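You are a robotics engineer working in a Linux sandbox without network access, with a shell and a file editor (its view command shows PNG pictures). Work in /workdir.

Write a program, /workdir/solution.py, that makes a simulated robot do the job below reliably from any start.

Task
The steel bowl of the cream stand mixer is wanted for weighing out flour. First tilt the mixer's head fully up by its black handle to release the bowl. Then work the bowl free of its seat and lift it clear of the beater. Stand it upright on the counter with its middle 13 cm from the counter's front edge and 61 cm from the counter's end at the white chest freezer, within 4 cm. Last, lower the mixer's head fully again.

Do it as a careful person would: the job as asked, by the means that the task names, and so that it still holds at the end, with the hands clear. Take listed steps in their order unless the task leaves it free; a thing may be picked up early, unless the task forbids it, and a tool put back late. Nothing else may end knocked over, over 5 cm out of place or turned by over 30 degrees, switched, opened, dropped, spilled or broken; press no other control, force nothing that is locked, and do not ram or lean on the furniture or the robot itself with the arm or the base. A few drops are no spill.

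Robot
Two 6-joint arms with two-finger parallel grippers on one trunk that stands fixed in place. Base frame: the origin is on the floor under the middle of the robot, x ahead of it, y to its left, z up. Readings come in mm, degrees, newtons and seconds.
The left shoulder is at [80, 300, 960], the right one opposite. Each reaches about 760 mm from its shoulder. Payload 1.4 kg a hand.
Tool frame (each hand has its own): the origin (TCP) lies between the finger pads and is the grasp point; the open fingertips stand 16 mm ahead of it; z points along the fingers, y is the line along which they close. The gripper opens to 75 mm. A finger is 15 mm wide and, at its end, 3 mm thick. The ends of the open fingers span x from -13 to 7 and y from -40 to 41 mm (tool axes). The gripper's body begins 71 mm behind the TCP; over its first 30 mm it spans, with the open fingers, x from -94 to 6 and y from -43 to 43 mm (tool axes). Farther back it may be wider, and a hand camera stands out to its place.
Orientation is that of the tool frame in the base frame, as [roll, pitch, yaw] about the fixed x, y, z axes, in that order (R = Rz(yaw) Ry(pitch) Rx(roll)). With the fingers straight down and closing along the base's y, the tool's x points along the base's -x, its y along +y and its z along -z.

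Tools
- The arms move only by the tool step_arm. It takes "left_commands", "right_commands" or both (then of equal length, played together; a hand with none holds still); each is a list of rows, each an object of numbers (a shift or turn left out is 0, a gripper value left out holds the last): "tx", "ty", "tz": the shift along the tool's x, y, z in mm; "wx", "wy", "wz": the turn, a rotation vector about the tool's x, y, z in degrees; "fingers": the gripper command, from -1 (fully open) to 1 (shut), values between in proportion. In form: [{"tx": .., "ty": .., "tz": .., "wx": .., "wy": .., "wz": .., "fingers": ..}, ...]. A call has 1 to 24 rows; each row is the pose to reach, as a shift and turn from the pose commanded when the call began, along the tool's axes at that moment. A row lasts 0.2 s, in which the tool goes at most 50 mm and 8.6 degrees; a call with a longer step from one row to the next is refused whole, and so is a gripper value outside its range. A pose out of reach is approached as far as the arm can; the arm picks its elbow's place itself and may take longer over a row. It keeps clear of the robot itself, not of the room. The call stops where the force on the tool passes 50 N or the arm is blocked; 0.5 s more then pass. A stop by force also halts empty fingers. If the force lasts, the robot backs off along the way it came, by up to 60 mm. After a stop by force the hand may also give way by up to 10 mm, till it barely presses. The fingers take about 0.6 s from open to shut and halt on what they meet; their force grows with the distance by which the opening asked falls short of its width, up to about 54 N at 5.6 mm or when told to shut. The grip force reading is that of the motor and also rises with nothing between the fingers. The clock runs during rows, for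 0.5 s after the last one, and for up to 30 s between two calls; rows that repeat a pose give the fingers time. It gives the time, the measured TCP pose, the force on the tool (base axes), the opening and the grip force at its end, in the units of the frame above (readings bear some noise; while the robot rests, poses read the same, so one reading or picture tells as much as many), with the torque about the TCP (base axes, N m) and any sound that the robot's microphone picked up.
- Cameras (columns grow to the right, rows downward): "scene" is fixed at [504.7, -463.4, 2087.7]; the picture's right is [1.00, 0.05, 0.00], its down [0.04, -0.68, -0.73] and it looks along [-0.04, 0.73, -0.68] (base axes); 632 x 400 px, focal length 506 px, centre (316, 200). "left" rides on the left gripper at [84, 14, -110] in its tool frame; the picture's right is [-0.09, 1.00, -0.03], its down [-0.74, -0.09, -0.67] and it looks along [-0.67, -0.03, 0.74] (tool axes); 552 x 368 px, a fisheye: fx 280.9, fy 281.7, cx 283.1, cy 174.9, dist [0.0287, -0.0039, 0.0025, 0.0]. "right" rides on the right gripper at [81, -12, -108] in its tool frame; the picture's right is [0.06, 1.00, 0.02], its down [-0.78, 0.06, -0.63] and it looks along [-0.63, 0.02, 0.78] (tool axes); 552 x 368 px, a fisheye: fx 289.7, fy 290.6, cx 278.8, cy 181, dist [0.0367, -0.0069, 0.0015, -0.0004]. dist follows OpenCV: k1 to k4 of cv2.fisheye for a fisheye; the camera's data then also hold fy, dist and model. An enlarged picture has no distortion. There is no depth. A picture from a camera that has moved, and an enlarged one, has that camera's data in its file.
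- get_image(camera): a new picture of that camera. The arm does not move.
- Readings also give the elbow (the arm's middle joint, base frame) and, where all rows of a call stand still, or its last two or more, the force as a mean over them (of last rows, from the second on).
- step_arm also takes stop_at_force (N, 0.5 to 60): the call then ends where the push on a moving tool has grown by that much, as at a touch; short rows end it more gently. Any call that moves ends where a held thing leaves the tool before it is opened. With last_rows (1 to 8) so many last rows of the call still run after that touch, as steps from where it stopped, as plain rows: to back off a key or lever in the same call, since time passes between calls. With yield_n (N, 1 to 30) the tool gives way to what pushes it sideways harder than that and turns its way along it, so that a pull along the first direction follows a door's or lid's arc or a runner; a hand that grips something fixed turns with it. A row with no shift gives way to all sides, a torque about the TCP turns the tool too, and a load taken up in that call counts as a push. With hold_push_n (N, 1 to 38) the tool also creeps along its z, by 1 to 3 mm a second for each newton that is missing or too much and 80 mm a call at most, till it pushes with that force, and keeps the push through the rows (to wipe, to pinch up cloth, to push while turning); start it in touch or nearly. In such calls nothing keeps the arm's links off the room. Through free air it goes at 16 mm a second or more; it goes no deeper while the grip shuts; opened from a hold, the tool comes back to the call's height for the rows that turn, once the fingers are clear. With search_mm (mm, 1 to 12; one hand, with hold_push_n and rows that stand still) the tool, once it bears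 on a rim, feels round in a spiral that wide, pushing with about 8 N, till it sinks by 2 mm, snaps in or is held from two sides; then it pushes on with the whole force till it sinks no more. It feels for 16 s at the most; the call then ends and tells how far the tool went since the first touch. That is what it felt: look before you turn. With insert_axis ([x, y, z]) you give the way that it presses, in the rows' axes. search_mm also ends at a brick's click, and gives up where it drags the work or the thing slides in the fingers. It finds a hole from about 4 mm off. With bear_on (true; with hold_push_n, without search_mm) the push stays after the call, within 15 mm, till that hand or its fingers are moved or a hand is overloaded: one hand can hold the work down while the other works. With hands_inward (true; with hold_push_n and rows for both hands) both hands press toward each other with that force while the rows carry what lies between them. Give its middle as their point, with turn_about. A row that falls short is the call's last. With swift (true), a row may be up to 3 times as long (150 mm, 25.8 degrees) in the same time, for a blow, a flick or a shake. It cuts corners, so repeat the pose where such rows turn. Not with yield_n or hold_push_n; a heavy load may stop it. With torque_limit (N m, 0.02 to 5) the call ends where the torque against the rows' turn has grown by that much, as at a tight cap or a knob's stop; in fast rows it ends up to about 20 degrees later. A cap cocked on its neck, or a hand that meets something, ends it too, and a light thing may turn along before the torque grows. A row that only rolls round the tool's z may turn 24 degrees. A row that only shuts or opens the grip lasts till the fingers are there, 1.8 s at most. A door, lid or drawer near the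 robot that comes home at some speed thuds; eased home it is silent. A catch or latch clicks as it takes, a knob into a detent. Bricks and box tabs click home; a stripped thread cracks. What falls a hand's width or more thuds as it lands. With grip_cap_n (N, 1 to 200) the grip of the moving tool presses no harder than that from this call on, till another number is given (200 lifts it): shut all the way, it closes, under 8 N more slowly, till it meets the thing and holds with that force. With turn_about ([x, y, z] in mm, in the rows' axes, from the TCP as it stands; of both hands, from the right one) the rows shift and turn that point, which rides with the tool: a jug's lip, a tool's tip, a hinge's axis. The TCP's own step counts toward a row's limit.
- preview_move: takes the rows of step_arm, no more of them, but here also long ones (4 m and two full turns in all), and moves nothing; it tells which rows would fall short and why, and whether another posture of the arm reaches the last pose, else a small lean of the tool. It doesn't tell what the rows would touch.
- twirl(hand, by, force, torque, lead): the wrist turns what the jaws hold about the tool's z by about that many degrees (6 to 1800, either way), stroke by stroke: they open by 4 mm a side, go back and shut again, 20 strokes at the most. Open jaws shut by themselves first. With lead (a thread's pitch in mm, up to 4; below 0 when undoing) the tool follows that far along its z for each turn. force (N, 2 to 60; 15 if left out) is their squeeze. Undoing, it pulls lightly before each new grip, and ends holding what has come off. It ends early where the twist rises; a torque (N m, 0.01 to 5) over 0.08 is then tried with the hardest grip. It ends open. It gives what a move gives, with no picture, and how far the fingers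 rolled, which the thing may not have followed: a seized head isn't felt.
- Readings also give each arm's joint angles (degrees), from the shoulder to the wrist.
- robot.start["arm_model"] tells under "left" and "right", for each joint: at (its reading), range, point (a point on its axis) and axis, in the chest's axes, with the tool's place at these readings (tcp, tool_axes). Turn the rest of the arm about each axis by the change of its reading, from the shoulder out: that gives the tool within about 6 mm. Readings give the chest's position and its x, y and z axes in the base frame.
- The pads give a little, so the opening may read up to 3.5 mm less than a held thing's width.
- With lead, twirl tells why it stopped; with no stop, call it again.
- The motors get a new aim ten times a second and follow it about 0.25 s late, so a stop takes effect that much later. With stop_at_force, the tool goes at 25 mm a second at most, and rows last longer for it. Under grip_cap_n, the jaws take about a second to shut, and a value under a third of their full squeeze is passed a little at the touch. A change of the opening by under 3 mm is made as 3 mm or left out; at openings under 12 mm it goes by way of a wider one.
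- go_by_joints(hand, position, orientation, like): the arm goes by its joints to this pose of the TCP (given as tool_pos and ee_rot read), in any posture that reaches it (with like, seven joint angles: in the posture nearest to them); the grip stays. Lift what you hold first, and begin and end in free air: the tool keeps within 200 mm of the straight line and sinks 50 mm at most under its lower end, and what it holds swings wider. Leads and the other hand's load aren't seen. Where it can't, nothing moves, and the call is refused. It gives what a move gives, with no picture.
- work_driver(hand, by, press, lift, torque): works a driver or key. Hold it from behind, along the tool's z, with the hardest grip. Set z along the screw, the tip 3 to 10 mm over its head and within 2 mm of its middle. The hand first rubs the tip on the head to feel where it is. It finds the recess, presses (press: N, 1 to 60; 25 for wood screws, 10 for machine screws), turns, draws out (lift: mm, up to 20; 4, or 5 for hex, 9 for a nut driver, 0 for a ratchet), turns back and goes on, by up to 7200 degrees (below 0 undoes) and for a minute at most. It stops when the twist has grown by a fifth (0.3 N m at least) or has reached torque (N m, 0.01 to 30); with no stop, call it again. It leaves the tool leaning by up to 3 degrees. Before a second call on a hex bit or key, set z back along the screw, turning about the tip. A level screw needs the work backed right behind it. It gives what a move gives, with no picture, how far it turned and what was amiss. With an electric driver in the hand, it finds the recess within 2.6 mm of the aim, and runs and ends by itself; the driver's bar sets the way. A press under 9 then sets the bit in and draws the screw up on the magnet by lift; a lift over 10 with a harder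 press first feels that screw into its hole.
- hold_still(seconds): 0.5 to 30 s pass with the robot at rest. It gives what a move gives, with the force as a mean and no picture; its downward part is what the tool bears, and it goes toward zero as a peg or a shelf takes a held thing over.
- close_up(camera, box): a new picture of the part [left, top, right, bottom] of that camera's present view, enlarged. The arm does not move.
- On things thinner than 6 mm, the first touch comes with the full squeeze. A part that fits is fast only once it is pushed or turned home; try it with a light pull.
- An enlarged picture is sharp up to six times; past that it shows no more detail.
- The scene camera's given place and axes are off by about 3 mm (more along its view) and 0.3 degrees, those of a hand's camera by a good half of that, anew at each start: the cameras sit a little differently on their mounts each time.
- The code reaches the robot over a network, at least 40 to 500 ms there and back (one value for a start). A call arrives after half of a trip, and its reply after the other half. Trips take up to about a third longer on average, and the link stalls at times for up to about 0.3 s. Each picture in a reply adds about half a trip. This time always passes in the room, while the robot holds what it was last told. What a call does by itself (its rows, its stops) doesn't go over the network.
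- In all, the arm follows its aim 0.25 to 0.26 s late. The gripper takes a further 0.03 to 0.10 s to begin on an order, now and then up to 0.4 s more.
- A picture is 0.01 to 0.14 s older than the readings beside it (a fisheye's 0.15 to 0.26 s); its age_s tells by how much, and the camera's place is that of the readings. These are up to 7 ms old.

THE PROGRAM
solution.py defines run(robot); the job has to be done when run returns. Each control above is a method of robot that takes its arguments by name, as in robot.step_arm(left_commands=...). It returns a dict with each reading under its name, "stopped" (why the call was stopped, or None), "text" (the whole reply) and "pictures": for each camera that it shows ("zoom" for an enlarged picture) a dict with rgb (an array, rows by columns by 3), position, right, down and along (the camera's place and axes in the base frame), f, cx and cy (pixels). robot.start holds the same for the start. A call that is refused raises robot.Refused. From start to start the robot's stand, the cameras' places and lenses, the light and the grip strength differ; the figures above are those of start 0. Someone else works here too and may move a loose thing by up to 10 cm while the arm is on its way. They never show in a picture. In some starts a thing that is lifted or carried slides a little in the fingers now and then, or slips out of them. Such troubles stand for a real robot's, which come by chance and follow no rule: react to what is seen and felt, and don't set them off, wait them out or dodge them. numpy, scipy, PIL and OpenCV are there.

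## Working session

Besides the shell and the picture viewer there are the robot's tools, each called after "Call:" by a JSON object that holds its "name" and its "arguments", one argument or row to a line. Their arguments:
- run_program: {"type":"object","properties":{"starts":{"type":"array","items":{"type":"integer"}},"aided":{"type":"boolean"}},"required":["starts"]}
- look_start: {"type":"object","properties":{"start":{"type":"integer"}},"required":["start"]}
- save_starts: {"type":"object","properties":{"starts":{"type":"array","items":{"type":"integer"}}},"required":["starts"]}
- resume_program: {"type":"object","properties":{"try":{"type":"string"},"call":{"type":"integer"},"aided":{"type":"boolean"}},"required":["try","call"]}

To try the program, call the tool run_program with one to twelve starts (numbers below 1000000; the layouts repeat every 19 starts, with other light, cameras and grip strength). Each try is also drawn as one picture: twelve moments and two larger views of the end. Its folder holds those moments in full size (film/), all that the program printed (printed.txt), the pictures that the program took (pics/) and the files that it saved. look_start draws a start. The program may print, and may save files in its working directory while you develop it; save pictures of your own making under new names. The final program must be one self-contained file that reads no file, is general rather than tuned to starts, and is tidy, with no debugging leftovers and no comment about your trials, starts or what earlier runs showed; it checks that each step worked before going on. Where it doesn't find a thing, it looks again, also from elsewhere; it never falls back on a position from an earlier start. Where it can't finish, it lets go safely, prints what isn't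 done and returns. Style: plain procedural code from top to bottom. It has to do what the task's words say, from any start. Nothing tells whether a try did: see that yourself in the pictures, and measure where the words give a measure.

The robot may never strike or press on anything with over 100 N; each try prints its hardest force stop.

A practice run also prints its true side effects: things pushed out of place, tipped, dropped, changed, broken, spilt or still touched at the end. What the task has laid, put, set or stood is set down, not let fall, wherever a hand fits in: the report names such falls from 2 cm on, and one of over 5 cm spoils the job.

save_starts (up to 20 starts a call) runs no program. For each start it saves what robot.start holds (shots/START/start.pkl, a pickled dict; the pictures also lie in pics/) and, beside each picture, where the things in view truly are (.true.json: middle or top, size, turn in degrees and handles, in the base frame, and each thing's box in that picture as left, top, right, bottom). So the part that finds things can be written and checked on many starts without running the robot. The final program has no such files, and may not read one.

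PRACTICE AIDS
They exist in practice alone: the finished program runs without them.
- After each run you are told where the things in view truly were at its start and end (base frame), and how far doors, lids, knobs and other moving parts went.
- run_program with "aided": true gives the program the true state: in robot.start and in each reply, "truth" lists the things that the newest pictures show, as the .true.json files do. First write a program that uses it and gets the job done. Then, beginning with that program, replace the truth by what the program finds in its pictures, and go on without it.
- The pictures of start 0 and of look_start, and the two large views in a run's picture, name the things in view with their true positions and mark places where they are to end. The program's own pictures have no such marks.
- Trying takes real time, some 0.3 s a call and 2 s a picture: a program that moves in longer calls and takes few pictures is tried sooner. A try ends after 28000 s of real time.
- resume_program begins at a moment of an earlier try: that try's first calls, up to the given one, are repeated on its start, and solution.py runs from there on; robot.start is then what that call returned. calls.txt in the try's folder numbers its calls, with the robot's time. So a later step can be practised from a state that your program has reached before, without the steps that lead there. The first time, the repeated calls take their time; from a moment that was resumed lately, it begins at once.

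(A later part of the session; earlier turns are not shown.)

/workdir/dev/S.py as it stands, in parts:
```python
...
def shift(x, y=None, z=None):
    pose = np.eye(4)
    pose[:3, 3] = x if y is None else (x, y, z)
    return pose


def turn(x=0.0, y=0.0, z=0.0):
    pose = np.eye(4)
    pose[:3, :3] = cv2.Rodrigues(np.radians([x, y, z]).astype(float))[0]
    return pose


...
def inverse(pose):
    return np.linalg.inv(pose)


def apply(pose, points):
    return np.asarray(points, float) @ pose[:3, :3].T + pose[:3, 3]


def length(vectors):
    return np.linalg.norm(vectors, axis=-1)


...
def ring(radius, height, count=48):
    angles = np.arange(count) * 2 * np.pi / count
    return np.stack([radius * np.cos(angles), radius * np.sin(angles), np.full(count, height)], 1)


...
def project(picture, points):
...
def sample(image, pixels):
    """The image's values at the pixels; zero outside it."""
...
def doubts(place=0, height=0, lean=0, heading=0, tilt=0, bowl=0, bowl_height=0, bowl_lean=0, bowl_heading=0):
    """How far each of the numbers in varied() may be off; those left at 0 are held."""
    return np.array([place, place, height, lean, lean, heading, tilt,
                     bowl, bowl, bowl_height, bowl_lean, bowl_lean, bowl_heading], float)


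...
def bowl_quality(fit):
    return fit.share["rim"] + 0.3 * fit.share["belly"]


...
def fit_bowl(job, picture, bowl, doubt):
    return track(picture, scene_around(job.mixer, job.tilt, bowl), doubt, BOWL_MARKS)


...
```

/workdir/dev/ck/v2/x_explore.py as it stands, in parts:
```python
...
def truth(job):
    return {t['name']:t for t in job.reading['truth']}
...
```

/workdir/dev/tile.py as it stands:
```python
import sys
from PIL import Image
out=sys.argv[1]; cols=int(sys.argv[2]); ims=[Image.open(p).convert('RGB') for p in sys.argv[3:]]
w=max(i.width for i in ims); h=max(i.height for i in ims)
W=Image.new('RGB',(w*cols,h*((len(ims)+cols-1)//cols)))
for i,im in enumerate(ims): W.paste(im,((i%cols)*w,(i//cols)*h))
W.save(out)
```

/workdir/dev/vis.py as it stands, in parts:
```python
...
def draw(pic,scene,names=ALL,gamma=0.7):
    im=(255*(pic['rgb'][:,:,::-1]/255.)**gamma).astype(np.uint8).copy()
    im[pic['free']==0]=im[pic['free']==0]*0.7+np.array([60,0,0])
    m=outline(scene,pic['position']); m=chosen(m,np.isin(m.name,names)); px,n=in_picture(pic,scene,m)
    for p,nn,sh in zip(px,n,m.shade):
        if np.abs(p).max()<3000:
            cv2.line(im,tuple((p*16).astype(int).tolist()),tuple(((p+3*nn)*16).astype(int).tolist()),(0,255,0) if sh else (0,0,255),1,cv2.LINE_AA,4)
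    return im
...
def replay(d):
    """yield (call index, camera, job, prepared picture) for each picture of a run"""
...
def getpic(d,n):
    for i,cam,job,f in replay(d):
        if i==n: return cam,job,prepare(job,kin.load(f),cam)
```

Call:
{"name": "run_program", "arguments": {
  "starts": [20,22,23,24,27,29,30,33,35,36,37,40],
  "aided": true
}}

```text
start 20: the program ran to its end; ended at 147 s after 61 calls; force stops 0; side effects: mixer bowl tipped; mixer bowl was dropped, not set down; picture: runs/013_start20/film.png
truly, at the start (base frame, mm): stand mixer head middle [641.0, 176.0, 1165.0], turned to -0.0 degrees (shut 0.0, open 50.0); mixer bowl middle [514.0, 154.0, 995.0], turned -93.0 degrees; pantry counter top [414.0, -296.0, 880.0], turned -90.0 degrees; first twine drawer middle [536.0, -310.0, 719.0], slid to 0.0 (shut 0.0, open 407.0); sponge middle [604.0, -309.0, 896.0]; flour drawer middle [537.0, 206.0, 743.0], slid to 0.0 (shut 0.0, open 407.0); stand mixer beater middle [560.0, 175.0, 1011.0], turned to 0.0 degrees (shut 0.0, open 180.0); second twine drawer middle [536.0, -310.0, 537.0], slid to 0.0 (shut 0.0, open 407.0); stand mixer middle [630.0, 175.0, 991.0], turned -90.0 degrees
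truly, at the end (base frame, mm): stand mixer head middle [726.0, 176.0, 1241.0], turned to 50.0 degrees (shut 0.0, open 50.0); mixer bowl middle [400.0, -84.0, 951.0], turned -92.0 degrees; pantry counter top [414.0, -296.0, 880.0], turned -90.0 degrees; sponge middle [604.0, -309.0, 896.0]
truly, parts that move: stand mixer head turns from 0 (shut) to 50 (open) degrees: -0 at the start, -0 to 50 on the way, 50 at the end; first twine drawer slides from 0 (shut) to 407 (open) mm: 0 at the start, 0 to 0 on the way, 0 at the end; flour drawer slides from 0 (shut) to 407 (open) mm: 0 at the start, 0 to 0 on the way, 0 at the end; stand mixer beater turns from 0 (shut) to 180 (open) degrees: 0 at the start, 0 to 0 on the way, 0 at the end; second twine drawer slides from 0 (shut) to 407 (open) mm: 0 at the start, 0 to 0 on the way, 0 at the end; blender speed dial turns from 0 (shut) to 120 (open) degrees: 0 at the start, 0 to 0.6 on the way, 0.6 at the end; blender drive turns from 0 (shut) to 180 (open) degrees: -0 at the start, -0 to -0 on the way, -0 at the end; stand mixer speed dial turns from 0 (shut) to 120 (open) degrees: 0 at the start, 0 to 0 on the way, 0 at the end

start 22: the program ran to its end; ended at 118 s after 62 calls; force stops 0; side effects: mixer bowl tipped; mixer bowl was dropped, not set down; picture: runs/013_start22/film.png
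truly, at the start (base frame, mm): stand mixer head middle [683.0, -241.0, 1169.0], turned to -0.0 degrees (shut 0.0, open 50.0); mixer bowl middle [560.0, -259.0, 999.0], turned -97.0 degrees; pantry counter top [421.0, -695.0, 884.0], turned -94.0 degrees; flour drawer middle [581.0, -203.0, 747.0], slid to 0.0 (shut 0.0, open 407.0); stand mixer beater middle [602.0, -236.0, 1015.0], turned to 0.0 degrees (shut 0.0, open 180.0); blender speed dial middle [624.0, -458.0, 968.0], turned to 0.0 degrees (shut 0.0, open 120.0); chest freezer lid middle [692.0, 560.0, 825.0], turned to -0.0 degrees (shut 0.0, open 80.0); stand mixer middle [672.0, -241.0, 995.0], turned -94.0 degrees; blender middle [717.0, -464.0, 958.0], turned -94.0 degrees
truly, at the end (base frame, mm): stand mixer head middle [768.0, -247.0, 1245.0], turned to 50.0 degrees (shut 0.0, open 50.0); mixer bowl middle [240.0, -796.0, 75.0], turned -140.0 degrees; pantry counter top [421.0, -695.0, 884.0], turned -94.0 degrees; blender speed dial middle [624.0, -458.0, 968.0], turned to 0.0 degrees (shut 0.0, open 120.0)
truly, parts that move: stand mixer head turns from 0 (shut) to 50 (open) degrees: -0 at the start, -0 to 50 on the way, 50 at the end; flour drawer slides from 0 (shut) to 407 (open) mm: 0 at the start, 0 to 0 on the way, 0 at the end; stand mixer beater turns from 0 (shut) to 180 (open) degrees: 0 at the start, 0 to 0 on the way, 0 at the end; blender speed dial turns from 0 (shut) to 120 (open) degrees: 0 at the start, 0 to 0 on the way, 0 at the end; chest freezer lid turns from 0 (shut) to 80 (open) degrees: -0 at the start, -0 to -0 on the way, -0 at the end; stand mixer speed dial turns from 0 (shut) to 120 (open) degrees: 0 at the start, 0 to 0 on the way, 0 at the end

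start 23: the program ran to its end; ended at 143 s after 67 calls; force stops 0; side effects: mixer bowl was dropped, not set down; mixer bowl was let fall 5 cm into its place; picture: runs/013_start23/film.png
truly, at the start (base frame, mm): stand mixer head middle [610.0, 562.0, 1174.0], turned to -0.0 degrees (shut 0.0, open 50.0); mixer bowl middle [548.0, 453.0, 1004.0], turned -43.0 degrees; pantry counter top [806.0, 76.0, 889.0], turned -42.0 degrees; flour drawer middle [478.0, 462.0, 753.0], slid to 58.5 (shut 0.0, open 407.0); stand mixer beater middle [556.0, 501.0, 1020.0], turned to 0.0 degrees (shut 0.0, open 180.0); stand mixer middle [603.0, 554.0, 1001.0], turned -42.0 degrees
truly, at the end (base frame, mm): stand mixer head middle [666.0, 625.0, 1250.0], turned to 49.9 degrees (shut 0.0, open 50.0); mixer bowl middle [558.0, 269.0, 964.0], turned -35.0 degrees; pantry counter top [806.0, 76.0, 889.0], turned -42.0 degrees; stand mixer beater middle [553.0, 498.0, 1213.0], turned to 0.0 degrees (shut 0.0, open 180.0); flour drawer middle [478.0, 462.0, 753.0], slid to 58.5 (shut 0.0, open 407.0); stand mixer middle [603.0, 554.0, 1001.0], turned -42.0 degrees
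truly, parts that move: stand mixer head turns from 0 (shut) to 50 (open) degrees: -0 at the start, -0 to 50 on the way, 49.9 at the end; flour drawer slides from 0 (shut) to 407 (open) mm: 58.5 at the start, 58.5 to 58.5 on the way, 58.5 at the end; stand mixer beater turns from 0 (shut) to 180 (open) degrees: 0 at the start, 0 to 0 on the way, 0 at the end; blender speed dial turns from 0 (shut) to 120 (open) degrees: 0 at the start, 0 to 0 on the way, 0 at the end; stand mixer speed dial turns from 0 (shut) to 120 (open) degrees: 0 at the start, 0 to 0 on the way, 0 at the end; blender drive turns from 0 (shut) to 180 (open) degrees: -0 at the start, -0 to -0 on the way, -0 at the end

start 24: the program ran to its end; ended at 134 s after 67 calls; force stops 0; side effects: none; picture: runs/013_start24/film.png
truly, at the start (base frame, mm): stand mixer head middle [653.0, 156.0, 1163.0], turned to -0.0 degrees (shut 0.0, open 50.0); mixer bowl middle [544.0, 143.0, 993.0], turned -94.0 degrees; pantry counter top [418.0, -312.0, 878.0], turned -91.0 degrees; flour drawer middle [507.0, 189.0, 742.0], slid to 42.7 (shut 0.0, open 407.0); first twine drawer middle [540.0, -328.0, 717.0], slid to 0.0 (shut 0.0, open 407.0); stand mixer beater middle [573.0, 157.0, 1009.0], turned to 0.0 degrees (shut 0.0, open 180.0); blender speed dial middle [608.0, -64.0, 962.0], turned to 0.0 degrees (shut 0.0, open 120.0); beeswax candle middle [380.0, -275.0, 522.0], turned -91.0 degrees; beeswax candle middle [380.0, -175.0, 522.0], turned -91.0 degrees; beeswax candle middle [376.0, -377.0, 522.0], turned -91.0 degrees; sponge middle [677.0, -339.0, 894.0]; second twine drawer middle [480.0, -327.0, 535.0], slid to 59.7 (shut 0.0, open 407.0); stand mixer middle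 [643.0, 156.0, 990.0], turned -91.0 degrees; beeswax candle middle [375.0, -477.0, 522.0], turned -91.0 degrees; blender middle [700.0, -64.0, 953.0], turned -91.0 degrees
truly, at the end (base frame, mm): stand mixer head middle [739.0, 155.0, 1239.0], turned to 50.0 degrees (shut 0.0, open 50.0); mixer bowl middle [405.0, 4.0, 953.0], turned -66.0 degrees; pantry counter top [418.0, -312.0, 878.0], turned -91.0 degrees
truly, parts that move: stand mixer head turns from 0 (shut) to 50 (open) degrees: -0 at the start, -0 to 50 on the way, 50 at the end; flour drawer slides from 0 (shut) to 407 (open) mm: 42.7 at the start, 42.7 to 42.7 on the way, 42.7 at the end; first twine drawer slides from 0 (shut) to 407 (open) mm: 0 at the start, 0 to 0 on the way, 0 at the end; stand mixer beater turns from 0 (shut) to 180 (open) degrees: 0 at the start, 0 to 0 on the way, 0 at the end; blender speed dial turns from 0 (shut) to 120 (open) degrees: 0 at the start, 0 to 0 on the way, 0 at the end; second twine drawer slides from 0 (shut) to 407 (open) mm: 59.7 at the start, 59.7 to 59.7 on the way, 59.7 at the end; blender drive turns from 0 (shut) to 180 (open) degrees: -0 at the start, -0 to -0 on the way, -0 at the end; stand mixer speed dial turns from 0 (shut) to 120 (open) degrees: 0 at the start, 0 to 0 on the way, 0 at the end

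start 27: the program ran to its end; ended at 128 s after 64 calls; force stops 0; side effects: mixer bowl was let fall 3 cm into its place; picture: runs/013_start27/film.png
truly, at the start (base frame, mm): stand mixer head middle [662.0, 137.0, 1163.0], turned to -0.0 degrees (shut 0.0, open 50.0); mixer bowl middle [559.0, 102.0, 993.0], turned -88.0 degrees; pantry counter top [489.0, -357.0, 877.0], turned -83.0 degrees; flour drawer middle [555.0, 156.0, 741.0], slid to 0.0 (shut 0.0, open 407.0); stand mixer beater middle [582.0, 127.0, 1009.0], turned to 0.0 degrees (shut 0.0, open 180.0); first twine drawer middle [612.0, -358.0, 717.0], slid to 0.0 (shut 0.0, open 407.0); sponge middle [670.0, -274.0, 894.0]; blender speed dial middle [645.0, -87.0, 962.0], turned to 0.0 degrees (shut 0.0, open 120.0); stand mixer middle [651.0, 136.0, 989.0], turned -83.0 degrees; lid middle [488.0, 61.0, 522.0], turned -71.0 degrees
truly, at the end (base frame, mm): stand mixer head middle [747.0, 147.0, 1239.0], turned to 49.9 degrees (shut 0.0, open 50.0); mixer bowl middle [448.0, -56.0, 952.0], turned -82.0 degrees; pantry counter top [489.0, -357.0, 877.0], turned -83.0 degrees
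truly, parts that move: stand mixer head turns from 0 (shut) to 50 (open) degrees: -0 at the start, -0 to 50 on the way, 49.9 at the end; flour drawer slides from 0 (shut) to 407 (open) mm: 0 at the start, 0 to 0 on the way, 0 at the end; stand mixer beater turns from 0 (shut) to 180 (open) degrees: 0 at the start, 0 to 0 on the way, 0 at the end; first twine drawer slides from 0 (shut) to 407 (open) mm: 0 at the start, 0 to 0 on the way, 0 at the end; blender speed dial turns from 0 (shut) to 120 (open) degrees: 0 at the start, 0 to 0 on the way, 0 at the end; stand mixer speed dial turns from 0 (shut) to 120 (open) degrees: 0 at the start, 0 to 0 on the way, 0 at the end; blender drive turns from 0 (shut) to 180 (open) degrees: -0 at the start, -0 to -0 on the way, -0 at the end

start 29: the program ran to its end; ended at 125 s after 64 calls; force stops 0; side effects: mixer bowl was let fall 2 cm into its place; picture: runs/013_start29/film.png
truly, at the start (base frame, mm): stand mixer head middle [633.0, -518.0, 1174.0], turned to -0.0 degrees (shut 0.0, open 50.0); mixer bowl middle [538.0, -463.0, 1004.0], turned -135.0 degrees; flour drawer middle [519.0, -371.0, 752.0], slid to 79.9 (shut 0.0, open 407.0); stand mixer beater middle [573.0, -464.0, 1020.0], turned to 0.0 degrees (shut 0.0, open 180.0); blender speed dial middle [452.0, -651.0, 973.0], turned to 0.0 degrees (shut 0.0, open 120.0); stand mixer middle [625.0, -511.0, 1000.0], turned -132.0 degrees
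truly, at the end (base frame, mm): stand mixer head middle [696.0, -576.0, 1250.0], turned to 50.0 degrees (shut 0.0, open 50.0); mixer bowl middle [347.0, -517.0, 963.0], turned -133.0 degrees; pantry counter top [145.0, -709.0, 888.0], turned -132.0 degrees; blender speed dial middle [452.0, -651.0, 973.0], turned to 0.0 degrees (shut 0.0, open 120.0)
truly, parts that move: stand mixer head turns from 0 (shut) to 50 (open) degrees: -0 at the start, -0 to 50 on the way, 50 at the end; flour drawer slides from 0 (shut) to 407 (open) mm: 79.9 at the start, 79.9 to 79.9 on the way, 79.9 at the end; stand mixer beater turns from 0 (shut) to 180 (open) degrees: 0 at the start, 0 to 0 on the way, 0 at the end; blender speed dial turns from 0 (shut) to 120 (open) degrees: 0 at the start, 0 to 0 on the way, 0 at the end; stand mixer speed dial turns from 0 (shut) to 120 (open) degrees: 0 at the start, 0 to 0 on the way, 0 at the end

start 30: the program ran to its end; ended at 124 s after 58 calls; force stops 0; side effects: mixer bowl was dropped, not set down; mixer bowl was let fall 5 cm into its place; picture: runs/013_start30/film.png
truly, at the start (base frame, mm): stand mixer head middle [619.0, -511.0, 1175.0], turned to -0.0 degrees (shut 0.0, open 50.0); mixer bowl middle [504.0, -451.0, 1005.0], turned -134.0 degrees; flour drawer middle [563.0, -418.0, 753.0], slid to 0.0 (shut 0.0, open 407.0); stand mixer beater middle [559.0, -457.0, 1020.0], turned to 0.0 degrees (shut 0.0, open 180.0); blender speed dial middle [440.0, -646.0, 974.0], turned to 0.0 degrees (shut 0.0, open 120.0)
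truly, at the end (base frame, mm): stand mixer head middle [683.0, -568.0, 1251.0], turned to 50.0 degrees (shut 0.0, open 50.0); mixer bowl middle [332.0, -504.0, 964.0], turned -138.0 degrees; pantry counter top [134.0, -707.0, 889.0], turned -132.0 degrees; blender speed dial middle [440.0, -646.0, 974.0], turned to 0.0 degrees (shut 0.0, open 120.0); sponge middle [289.0, -820.0, 905.0]; first twine drawer middle [215.0, -800.0, 729.0], slid to 0.0 (shut 0.0, open 407.0)
truly, parts that move: stand mixer head turns from 0 (shut) to 50 (open) degrees: -0 at the start, -0 to 50 on the way, 50 at the end; flour drawer slides from 0 (shut) to 407 (open) mm: 0 at the start, 0 to 0 on the way, 0 at the end; stand mixer beater turns from 0 (shut) to 180 (open) degrees: 0 at the start, 0 to 0 on the way, 0 at the end; blender speed dial turns from 0 (shut) to 120 (open) degrees: 0 at the start, 0 to 0 on the way, 0 at the end; stand mixer speed dial turns from 0 (shut) to 120 (open) degrees: 0 at the start, 0 to 0 on the way, 0 at the end; blender drive turns from 0 (shut) to 180 (open) degrees: -0 at the start, -0 to -0 on the way, -0 at the end; first twine drawer slides from 0 (shut) to 407 (open) mm: 0 at the start, 0 to 0 on the way, 0 at the end

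start 33: the program ran to its end; ended at 154 s after 69 calls; force stops 0; side effects: mixer bowl was let fall 4 cm into its place; picture: runs/013_start33/film.png
truly, at the start (base frame, mm): stand mixer head middle [370.0, 734.0, 1174.0], turned to -0.0 degrees (shut 0.0, open 50.0); mixer bowl middle [306.0, 645.0, 1004.0], turned -42.0 degrees; pantry counter top [533.0, 236.0, 888.0], turned -46.0 degrees; blender speed dial middle [493.0, 546.0, 973.0], turned to 0.0 degrees (shut 0.0, open 120.0); first twine drawer middle [631.0, 311.0, 728.0], slid to 0.0 (shut 0.0, open 407.0); sponge middle [701.0, 433.0, 904.0]
truly, at the end (base frame, mm): stand mixer head middle [431.0, 794.0, 1250.0], turned to 50.0 degrees (shut 0.0, open 50.0); mixer bowl middle [346.0, 428.0, 963.0], turned -49.0 degrees; blender speed dial middle [493.0, 546.0, 973.0], turned to 0.0 degrees (shut 0.0, open 120.0)
truly, parts that move: stand mixer head turns from 0 (shut) to 50 (open) degrees: -0 at the start, -0 to 50 on the way, 50 at the end; blender speed dial turns from 0 (shut) to 120 (open) degrees: 0 at the start, 0 to 0 on the way, 0 at the end; first twine drawer slides from 0 (shut) to 407 (open) mm: 0 at the start, 0 to 0 on the way, 0 at the end; stand mixer beater turns from 0 (shut) to 180 (open) degrees: 0 at the start, 0 to 0 on the way, 0 at the end; blender drive turns from 0 (shut) to 180 (open) degrees: -0 at the start, -0 to -0 on the way, -0 at the end; flour drawer slides from 0 (shut) to 407 (open) mm: 0 at the start, 0 to 0 on the way, 0 at the end; stand mixer speed dial turns from 0 (shut) to 120 (open) degrees: 0 at the start, 0 to 0 on the way, 0 at the end

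start 35: the program ran to its end; ended at 158 s after 66 calls; force stops 0; side effects: mixer bowl was dropped, not set down; mixer bowl was let fall 5 cm into its place; picture: runs/013_start35/film.png
truly, at the start (base frame, mm): stand mixer head middle [606.0, -544.0, 1175.0], turned to -0.0 degrees (shut 0.0, open 50.0); mixer bowl middle [508.0, -492.0, 1005.0], turned -131.0 degrees; flour drawer middle [550.0, -451.0, 753.0], slid to 0.0 (shut 0.0, open 407.0); stand mixer beater middle [546.0, -490.0, 1020.0], turned to 0.0 degrees (shut 0.0, open 180.0); blender speed dial middle [426.0, -677.0, 974.0], turned to 0.0 degrees (shut 0.0, open 120.0); stand mixer middle [598.0, -537.0, 1001.0], turned -132.0 degrees
truly, at the end (base frame, mm): stand mixer head middle [669.0, -601.0, 1251.0], turned to 50.0 degrees (shut 0.0, open 50.0); mixer bowl middle [306.0, -522.0, 964.0], turned -122.0 degrees; pantry counter top [119.0, -736.0, 889.0], turned -132.0 degrees; blender speed dial middle [426.0, -677.0, 974.0], turned to 0.0 degrees (shut 0.0, open 120.0)
truly, parts that move: stand mixer head turns from 0 (shut) to 50 (open) degrees: -0 at the start, -0 to 50 on the way, 50 at the end; flour drawer slides from 0 (shut) to 407 (open) mm: 0 at the start, 0 to 0 on the way, 0 at the end; stand mixer beater turns from 0 (shut) to 180 (open) degrees: 0 at the start, -8.6 to 0 on the way, -8.6 at the end; blender speed dial turns from 0 (shut) to 120 (open) degrees: 0 at the start, 0 to 0 on the way, 0 at the end; stand mixer speed dial turns from 0 (shut) to 120 (open) degrees: 0 at the start, 0 to 0 on the way, 0 at the end; blender drive turns from 0 (shut) to 180 (open) degrees: -0 at the start, -0 to -0 on the way, -0 at the end

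start 36: the program ran to its end; ended at 128 s after 67 calls; force stops 0; side effects: mixer bowl was let fall 3 cm into its place; picture: runs/013_start36/film.png
truly, at the start (base frame, mm): stand mixer head middle [624.0, 493.0, 1169.0], turned to -0.0 degrees (shut 0.0, open 50.0); mixer bowl middle [553.0, 393.0, 999.0], turned -46.0 degrees; pantry counter top [790.0, -4.0, 884.0], turned -45.0 degrees; flour drawer middle [500.0, 415.0, 748.0], slid to 39.8 (shut 0.0, open 407.0); stand mixer beater middle [567.0, 436.0, 1015.0], turned to 0.0 degrees (shut 0.0, open 180.0); stand mixer middle [616.0, 485.0, 996.0], turned -45.0 degrees
truly, at the end (base frame, mm): stand mixer head middle [685.0, 553.0, 1245.0], turned to 49.8 degrees (shut 0.0, open 50.0); mixer bowl middle [558.0, 222.0, 959.0], turned -33.0 degrees; pantry counter top [790.0, -4.0, 884.0], turned -45.0 degrees; stand mixer beater middle [564.0, 433.0, 1207.0], turned to 0.0 degrees (shut 0.0, open 180.0); flour drawer middle [500.0, 415.0, 748.0], slid to 39.8 (shut 0.0, open 407.0)
truly, parts that move: stand mixer head turns from 0 (shut) to 50 (open) degrees: -0 at the start, -0 to 50 on the way, 49.8 at the end; flour drawer slides from 0 (shut) to 407 (open) mm: 39.8 at the start, 39.8 to 39.8 on the way, 39.8 at the end; stand mixer beater turns from 0 (shut) to 180 (open) degrees: 0 at the start, 0 to 0 on the way, 0 at the end; blender speed dial turns from 0 (shut) to 120 (open) degrees: 0 at the start, 0 to 0 on the way, 0 at the end; blender drive turns from 0 (shut) to 180 (open) degrees: -0 at the start, -0 to -0 on the way, -0 at the end; stand mixer speed dial turns from 0 (shut) to 120 (open) degrees: 0 at the start, 0 to 0 on the way, 0 at the end

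start 37: the program ran to its end; ended at 140 s after 67 calls; force stops 0; side effects: mixer bowl tipped; picture: runs/013_start37/film.png
truly, at the start (base frame, mm): stand mixer head middle [653.0, -118.0, 1162.0], turned to -0.0 degrees (shut 0.0, open 50.0); mixer bowl middle [548.0, -131.0, 992.0], turned -93.0 degrees; pantry counter top [372.0, -560.0, 877.0], turned -96.0 degrees; sponge middle [593.0, -555.0, 893.0]; first twine drawer middle [491.0, -589.0, 716.0], slid to 0.0 (shut 0.0, open 407.0)
truly, at the end (base frame, mm): stand mixer head middle [738.0, -128.0, 1238.0], turned to 50.0 degrees (shut 0.0, open 50.0); mixer bowl middle [348.0, -188.0, 951.0], turned -176.0 degrees; pantry counter top [372.0, -560.0, 877.0], turned -96.0 degrees; blender speed dial middle [585.0, -332.0, 961.0], turned to 0.0 degrees (shut 0.0, open 120.0); sponge middle [593.0, -555.0, 893.0]
truly, parts that move: stand mixer head turns from 0 (shut) to 50 (open) degrees: -0 at the start, -0 to 50 on the way, 50 at the end; first twine drawer slides from 0 (shut) to 407 (open) mm: 0 at the start, 0 to 0 on the way, 0 at the end; stand mixer beater turns from 0 (shut) to 180 (open) degrees: 0 at the start, 0 to 0 on the way, 0 at the end; zinnia seed drawer slides from 0 (shut) to 139 (open) mm: 27.3 at the start, 27.3 to 27.3 on the way, 27.3 at the end; dill seed drawer slides from 0 (shut) to 139 (open) mm: 0 at the start, 0 to 0 on the way, 0 at the end; stand mixer speed dial turns from 0 (shut) to 120 (open) degrees: 0 at the start, 0 to 0 on the way, 0 at the end; carrot seed drawer slides from 0 (shut) to 139 (open) mm: 0 at the start, 0 to 0 on the way, 0 at the end; flour drawer slides from 0 (shut) to 407 (open) mm: 0 at the start, 0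 to 0 on the way, 0 at the end

start 40: the program ran to its end; ended at 121 s after 62 calls; force stops 0; side effects: mixer bowl tipped; mixer bowl was let fall 3 cm into its place; picture: runs/013_start40/film.png
truly, at the start (base frame, mm): stand mixer head middle [669.0, 386.0, 1161.0], turned to -0.0 degrees (shut 0.0, open 50.0); mixer bowl middle [603.0, 296.0, 991.0], turned -53.0 degrees; pantry counter top [781.0, -125.0, 875.0], turned -52.0 degrees; flour drawer middle [568.0, 347.0, 739.0], slid to 0.0 (shut 0.0, open 407.0); stand mixer beater middle [606.0, 336.0, 1007.0], turned to 0.0 degrees (shut 0.0, open 180.0); stand mixer middle [661.0, 380.0, 987.0], turned -52.0 degrees
truly, at the end (base frame, mm): stand mixer head middle [736.0, 440.0, 1237.0], turned to 50.0 degrees (shut 0.0, open 50.0); mixer bowl middle [596.0, 54.0, 947.0], turned -62.0 degrees; pantry counter top [781.0, -125.0, 875.0], turned -52.0 degrees; stand mixer beater middle [603.0, 334.0, 1200.0], turned to 0.0 degrees (shut 0.0, open 180.0)
truly, parts that move: stand mixer head turns from 0 (shut) to 50 (open) degrees: -0 at the start, -0 to 50 on the way, 50 at the end; flour drawer slides from 0 (shut) to 407 (open) mm: 0 at the start, 0 to 0 on the way, 0 at the end; stand mixer beater turns from 0 (shut) to 180 (open) degrees: 0 at the start, 0 to 0 on the way, 0 at the end; blender speed dial turns from 0 (shut) to 120 (open) degrees: 0 at the start, 0 to 0 on the way, 0 at the end; stand mixer speed dial turns from 0 (shut) to 120 (open) degrees: 0 at the start, 0 to 0 on the way, 0 at the end
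```

```bash
cd /workdir && for d in runs/013_start*; do echo $d $(grep -E ' (carry|drop) ' $d/notes.txt | sed 's/ || head [0-9.]*//' | tr '\n' ' ' | sed 's/bowl \[[^]]*\] 0 //') $(tail -1 $d/notes.txt| sed 's/ || head [0-9.]*//'); done; ls runs/013_start20/pics | tail -4; python dev/tile.py /tmp/t.png 3 $(for s in 20 37 40 24 29 33; do ls runs/013_start$s/pics/*.png | tail -1; done)
```

```text
runs/013_start20 39 carry left [50.0 -50.0 1.00 -10.0 16.0] 54 drop 0.65 [184 -193 52.8] bowl [434, -32, 1010] 2 61 end [264 -224 79.7] bowl [400, -84, 951] 43
runs/013_start22 39 carry right [50.0 -140 -1.00 -10.0 7.2] 55 drop 0.48 [141 -195 56.2] bowl [468, -383, 1019] 0 62 end [590 -402 -813] bowl [240, -796, 75] 43
runs/013_start23 46 carry left [35.0 -80.0 1.00 0.00 16.0] 60 drop 0.44 [127 -201 55.3] bowl [577, 306, 1015] 1 67 end [150 -244 85.9] bowl [558, 269, 964] 0
runs/013_start24 45 carry left [50.0 -40.0 1.00 -30.0 2.83] 60 drop 0.42 [120 -204 57.8] bowl [436, 15, 1012] 2 67 end [148 -240 81.6] bowl [405, 4, 953] 0
runs/013_start27 40 carry left [40.0 -50.0 1.00 -40.0 2.61] 57 drop 0.49 [146 -191 59.1] bowl [471, -52, 1007] 1 64 end [172 -225 77.7] bowl [448, -56, 952] 0
runs/013_start29 42 carry right [50.0 -130 -1.00 0.00 3.2] 57 drop 0.65 [182 -203 49.6] bowl [344, -520, 1013] 1 64 end [200 -200 82.7] bowl [347, -517, 963] 0
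runs/013_start30 38 carry right [50.0 -120 -1.00 -20.0 11.5] 51 drop 0.51 [152 -196 55.5] bowl [355, -501, 1017] 3 58 end [189 -216 80.7] bowl [332, -504, 964] 0
runs/013_start33 50 carry left [50.0 -140 -1.00 -20.0 4.6] 62 drop 0.50 [141 -184 56.4] bowl [340, 485, 1019] 1 69 end [205 -222 82.2] bowl [346, 428, 963] 0
runs/013_start35 45 carry right [50.0 -140 -1.00 0.00 2.61] 59 drop 0.52 [155 -199 56.2] bowl [346, -527, 1015] 4 66 end [196 -227 76.2] bowl [306, -522, 964] 0
runs/013_start36 44 carry left [35.0 -80.0 1.00 0.00 15.8] 60 drop 0.46 [128 -193 55.9] bowl [575, 241, 1013] 3 67 end [144 -231 81.0] bowl [558, 222, 959] 0
runs/013_start37 47 carry right [50.0 -140 -1.00 10.0 1.25] 60 drop 0.36 [103 -187 57.2] bowl [455, -214, 1008] 4 67 end [100 -286 79.2] bowl [348, -188, 951] 44
runs/013_start40 42 carry left [25.0 -50.0 1.00 -40.0 16.0] 55 drop 0.37 [114 -184 56.1] bowl [594, 160, 1003] 1 62 end [216 -250 76.1] bowl [596, 54, 947] 43
081_zoom.json
081_zoom.png
082_zoom.json
082_zoom.png
```

View /tmp/t.png

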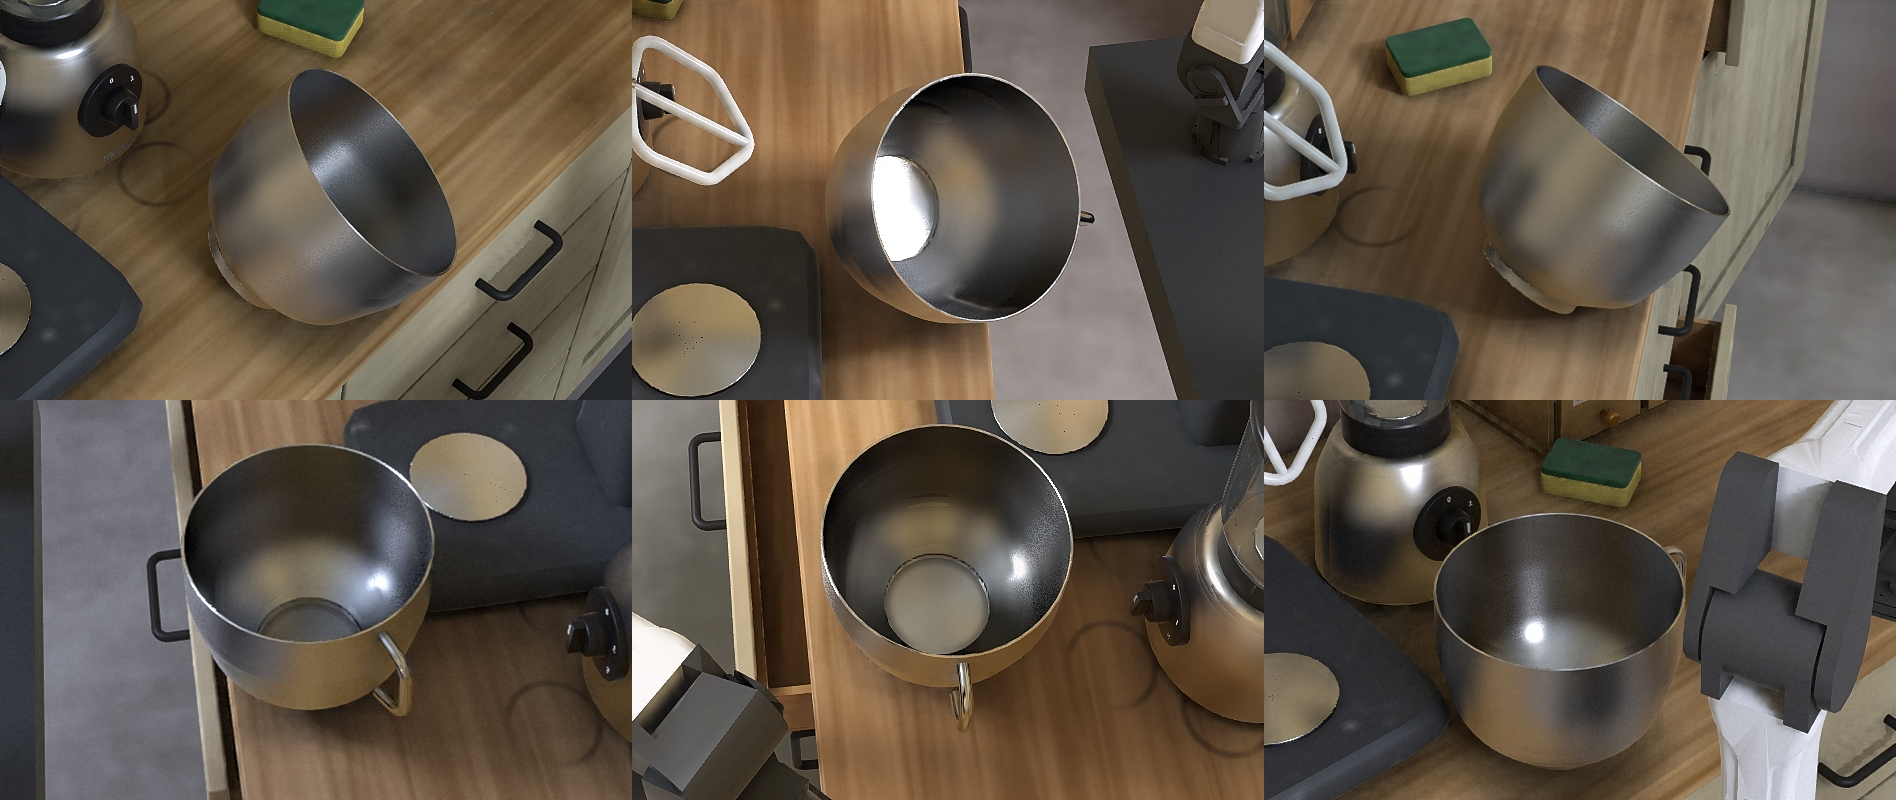

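```bash
cd /workdir/dev && cat > t30.py <<'E'
from vis import *
# floor ring size from upright fits
ims=[]
for s in (24,29,30,35,27):
    d=f'/workdir/runs/013_start{s}'; n=replay(d)[-1][0]; cam,job,pic=getpic(d,n)
    b=job.truth['mixer bowl']; B=shift(b['centre'])@turn(z=b['yaw'])@shift(-18.5,0,-75)
    fit=fit_bowl(job,pic,B,doubts(bowl=8,bowl_height=3,bowl_lean=0.3))
    best=[]
    for r in np.arange(38,52,1.):
        for h in np.arange(-6,22,1.):
            P=ring(r,h,80); eye=apply(inverse(fit.bowl),pic['position'])
            top=P+(eye-P)*((149-h)/(eye[2]-h)); P=P[length(top[:,:2])<95]
            if len(P)<10: continue
            a=project(pic,apply(fit.bowl,P*[0.985,0.985,1])); c=project(pic,apply(fit.bowl,P*[1.015,1.015,1]))
            best.append((np.abs(np.log(sample(pic['smooth'],a).mean(-1)+10)-np.log(sample(pic['smooth'],c).mean(-1)+10)).mean().round(3),r,h,len(P)))
    print(s,round(bowl_quality(fit),2),[tuple(map(float,x)) for x in sorted(best)[::-1][:3]])
for s in (20,37,40):
    d=f'/workdir/runs/013_start{s}'; print(replay(d)[-1][2].truth['mixer bowl'])
E
python t30.py
```

```text
24 1.06 [(0.2759999930858612, 47.0, 9.0, 32.0), (0.27399998903274536, 46.0, 11.0, 32.0), (0.26499998569488525, 48.0, 8.0, 32.0)]
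29 1.15 [(0.32899999618530273, 46.0, 12.0, 66.0), (0.31299999356269836, 45.0, 9.0, 65.0), (0.31200000643730164, 45.0, 10.0, 66.0)]
30 1.12 [(0.04699999839067459, 51.0, 21.0, 22.0), (0.023000000044703484, 51.0, 20.0, 20.0), (0.017000000923871994, 50.0, 19.0, 20.0)]
35 1.26 [(0.26899999380111694, 45.0, 15.0, 36.0), (0.2639999985694885, 46.0, 14.0, 36.0), (0.25699999928474426, 46.0, 13.0, 36.0)]
27 1.26 [(0.30399999022483826, 44.0, 15.0, 37.0), (0.29499998688697815, 45.0, 13.0, 37.0), (0.2939999997615814, 46.0, 12.0, 35.0)]
{'name': 'mixer bowl', 'centre': [400.0, -84.0, 951.0], 'size': [237.0, 200.0, 150.0], 'yaw': -92.0, 'tilt': 43, 'foot_top_z': [792.0, 1110.0], 'handles': [[386.0, -186.0, 901.0]]}
{'name': 'mixer bowl', 'centre': [348.0, -188.0, 951.0], 'size': [237.0, 200.0, 150.0], 'yaw': -176.0, 'tilt': 44, 'foot_top_z': [791.0, 1111.0], 'handles': [[239.0, -181.0, 918.0]]}
{'name': 'mixer bowl', 'centre': [596.0, 54.0, 947.0], 'size': [237.0, 200.0, 150.0], 'yaw': -62.0, 'tilt': 43, 'foot_top_z': [788.0, 1105.0], 'handles': [[635.0, -41.0, 897.0]]}
```

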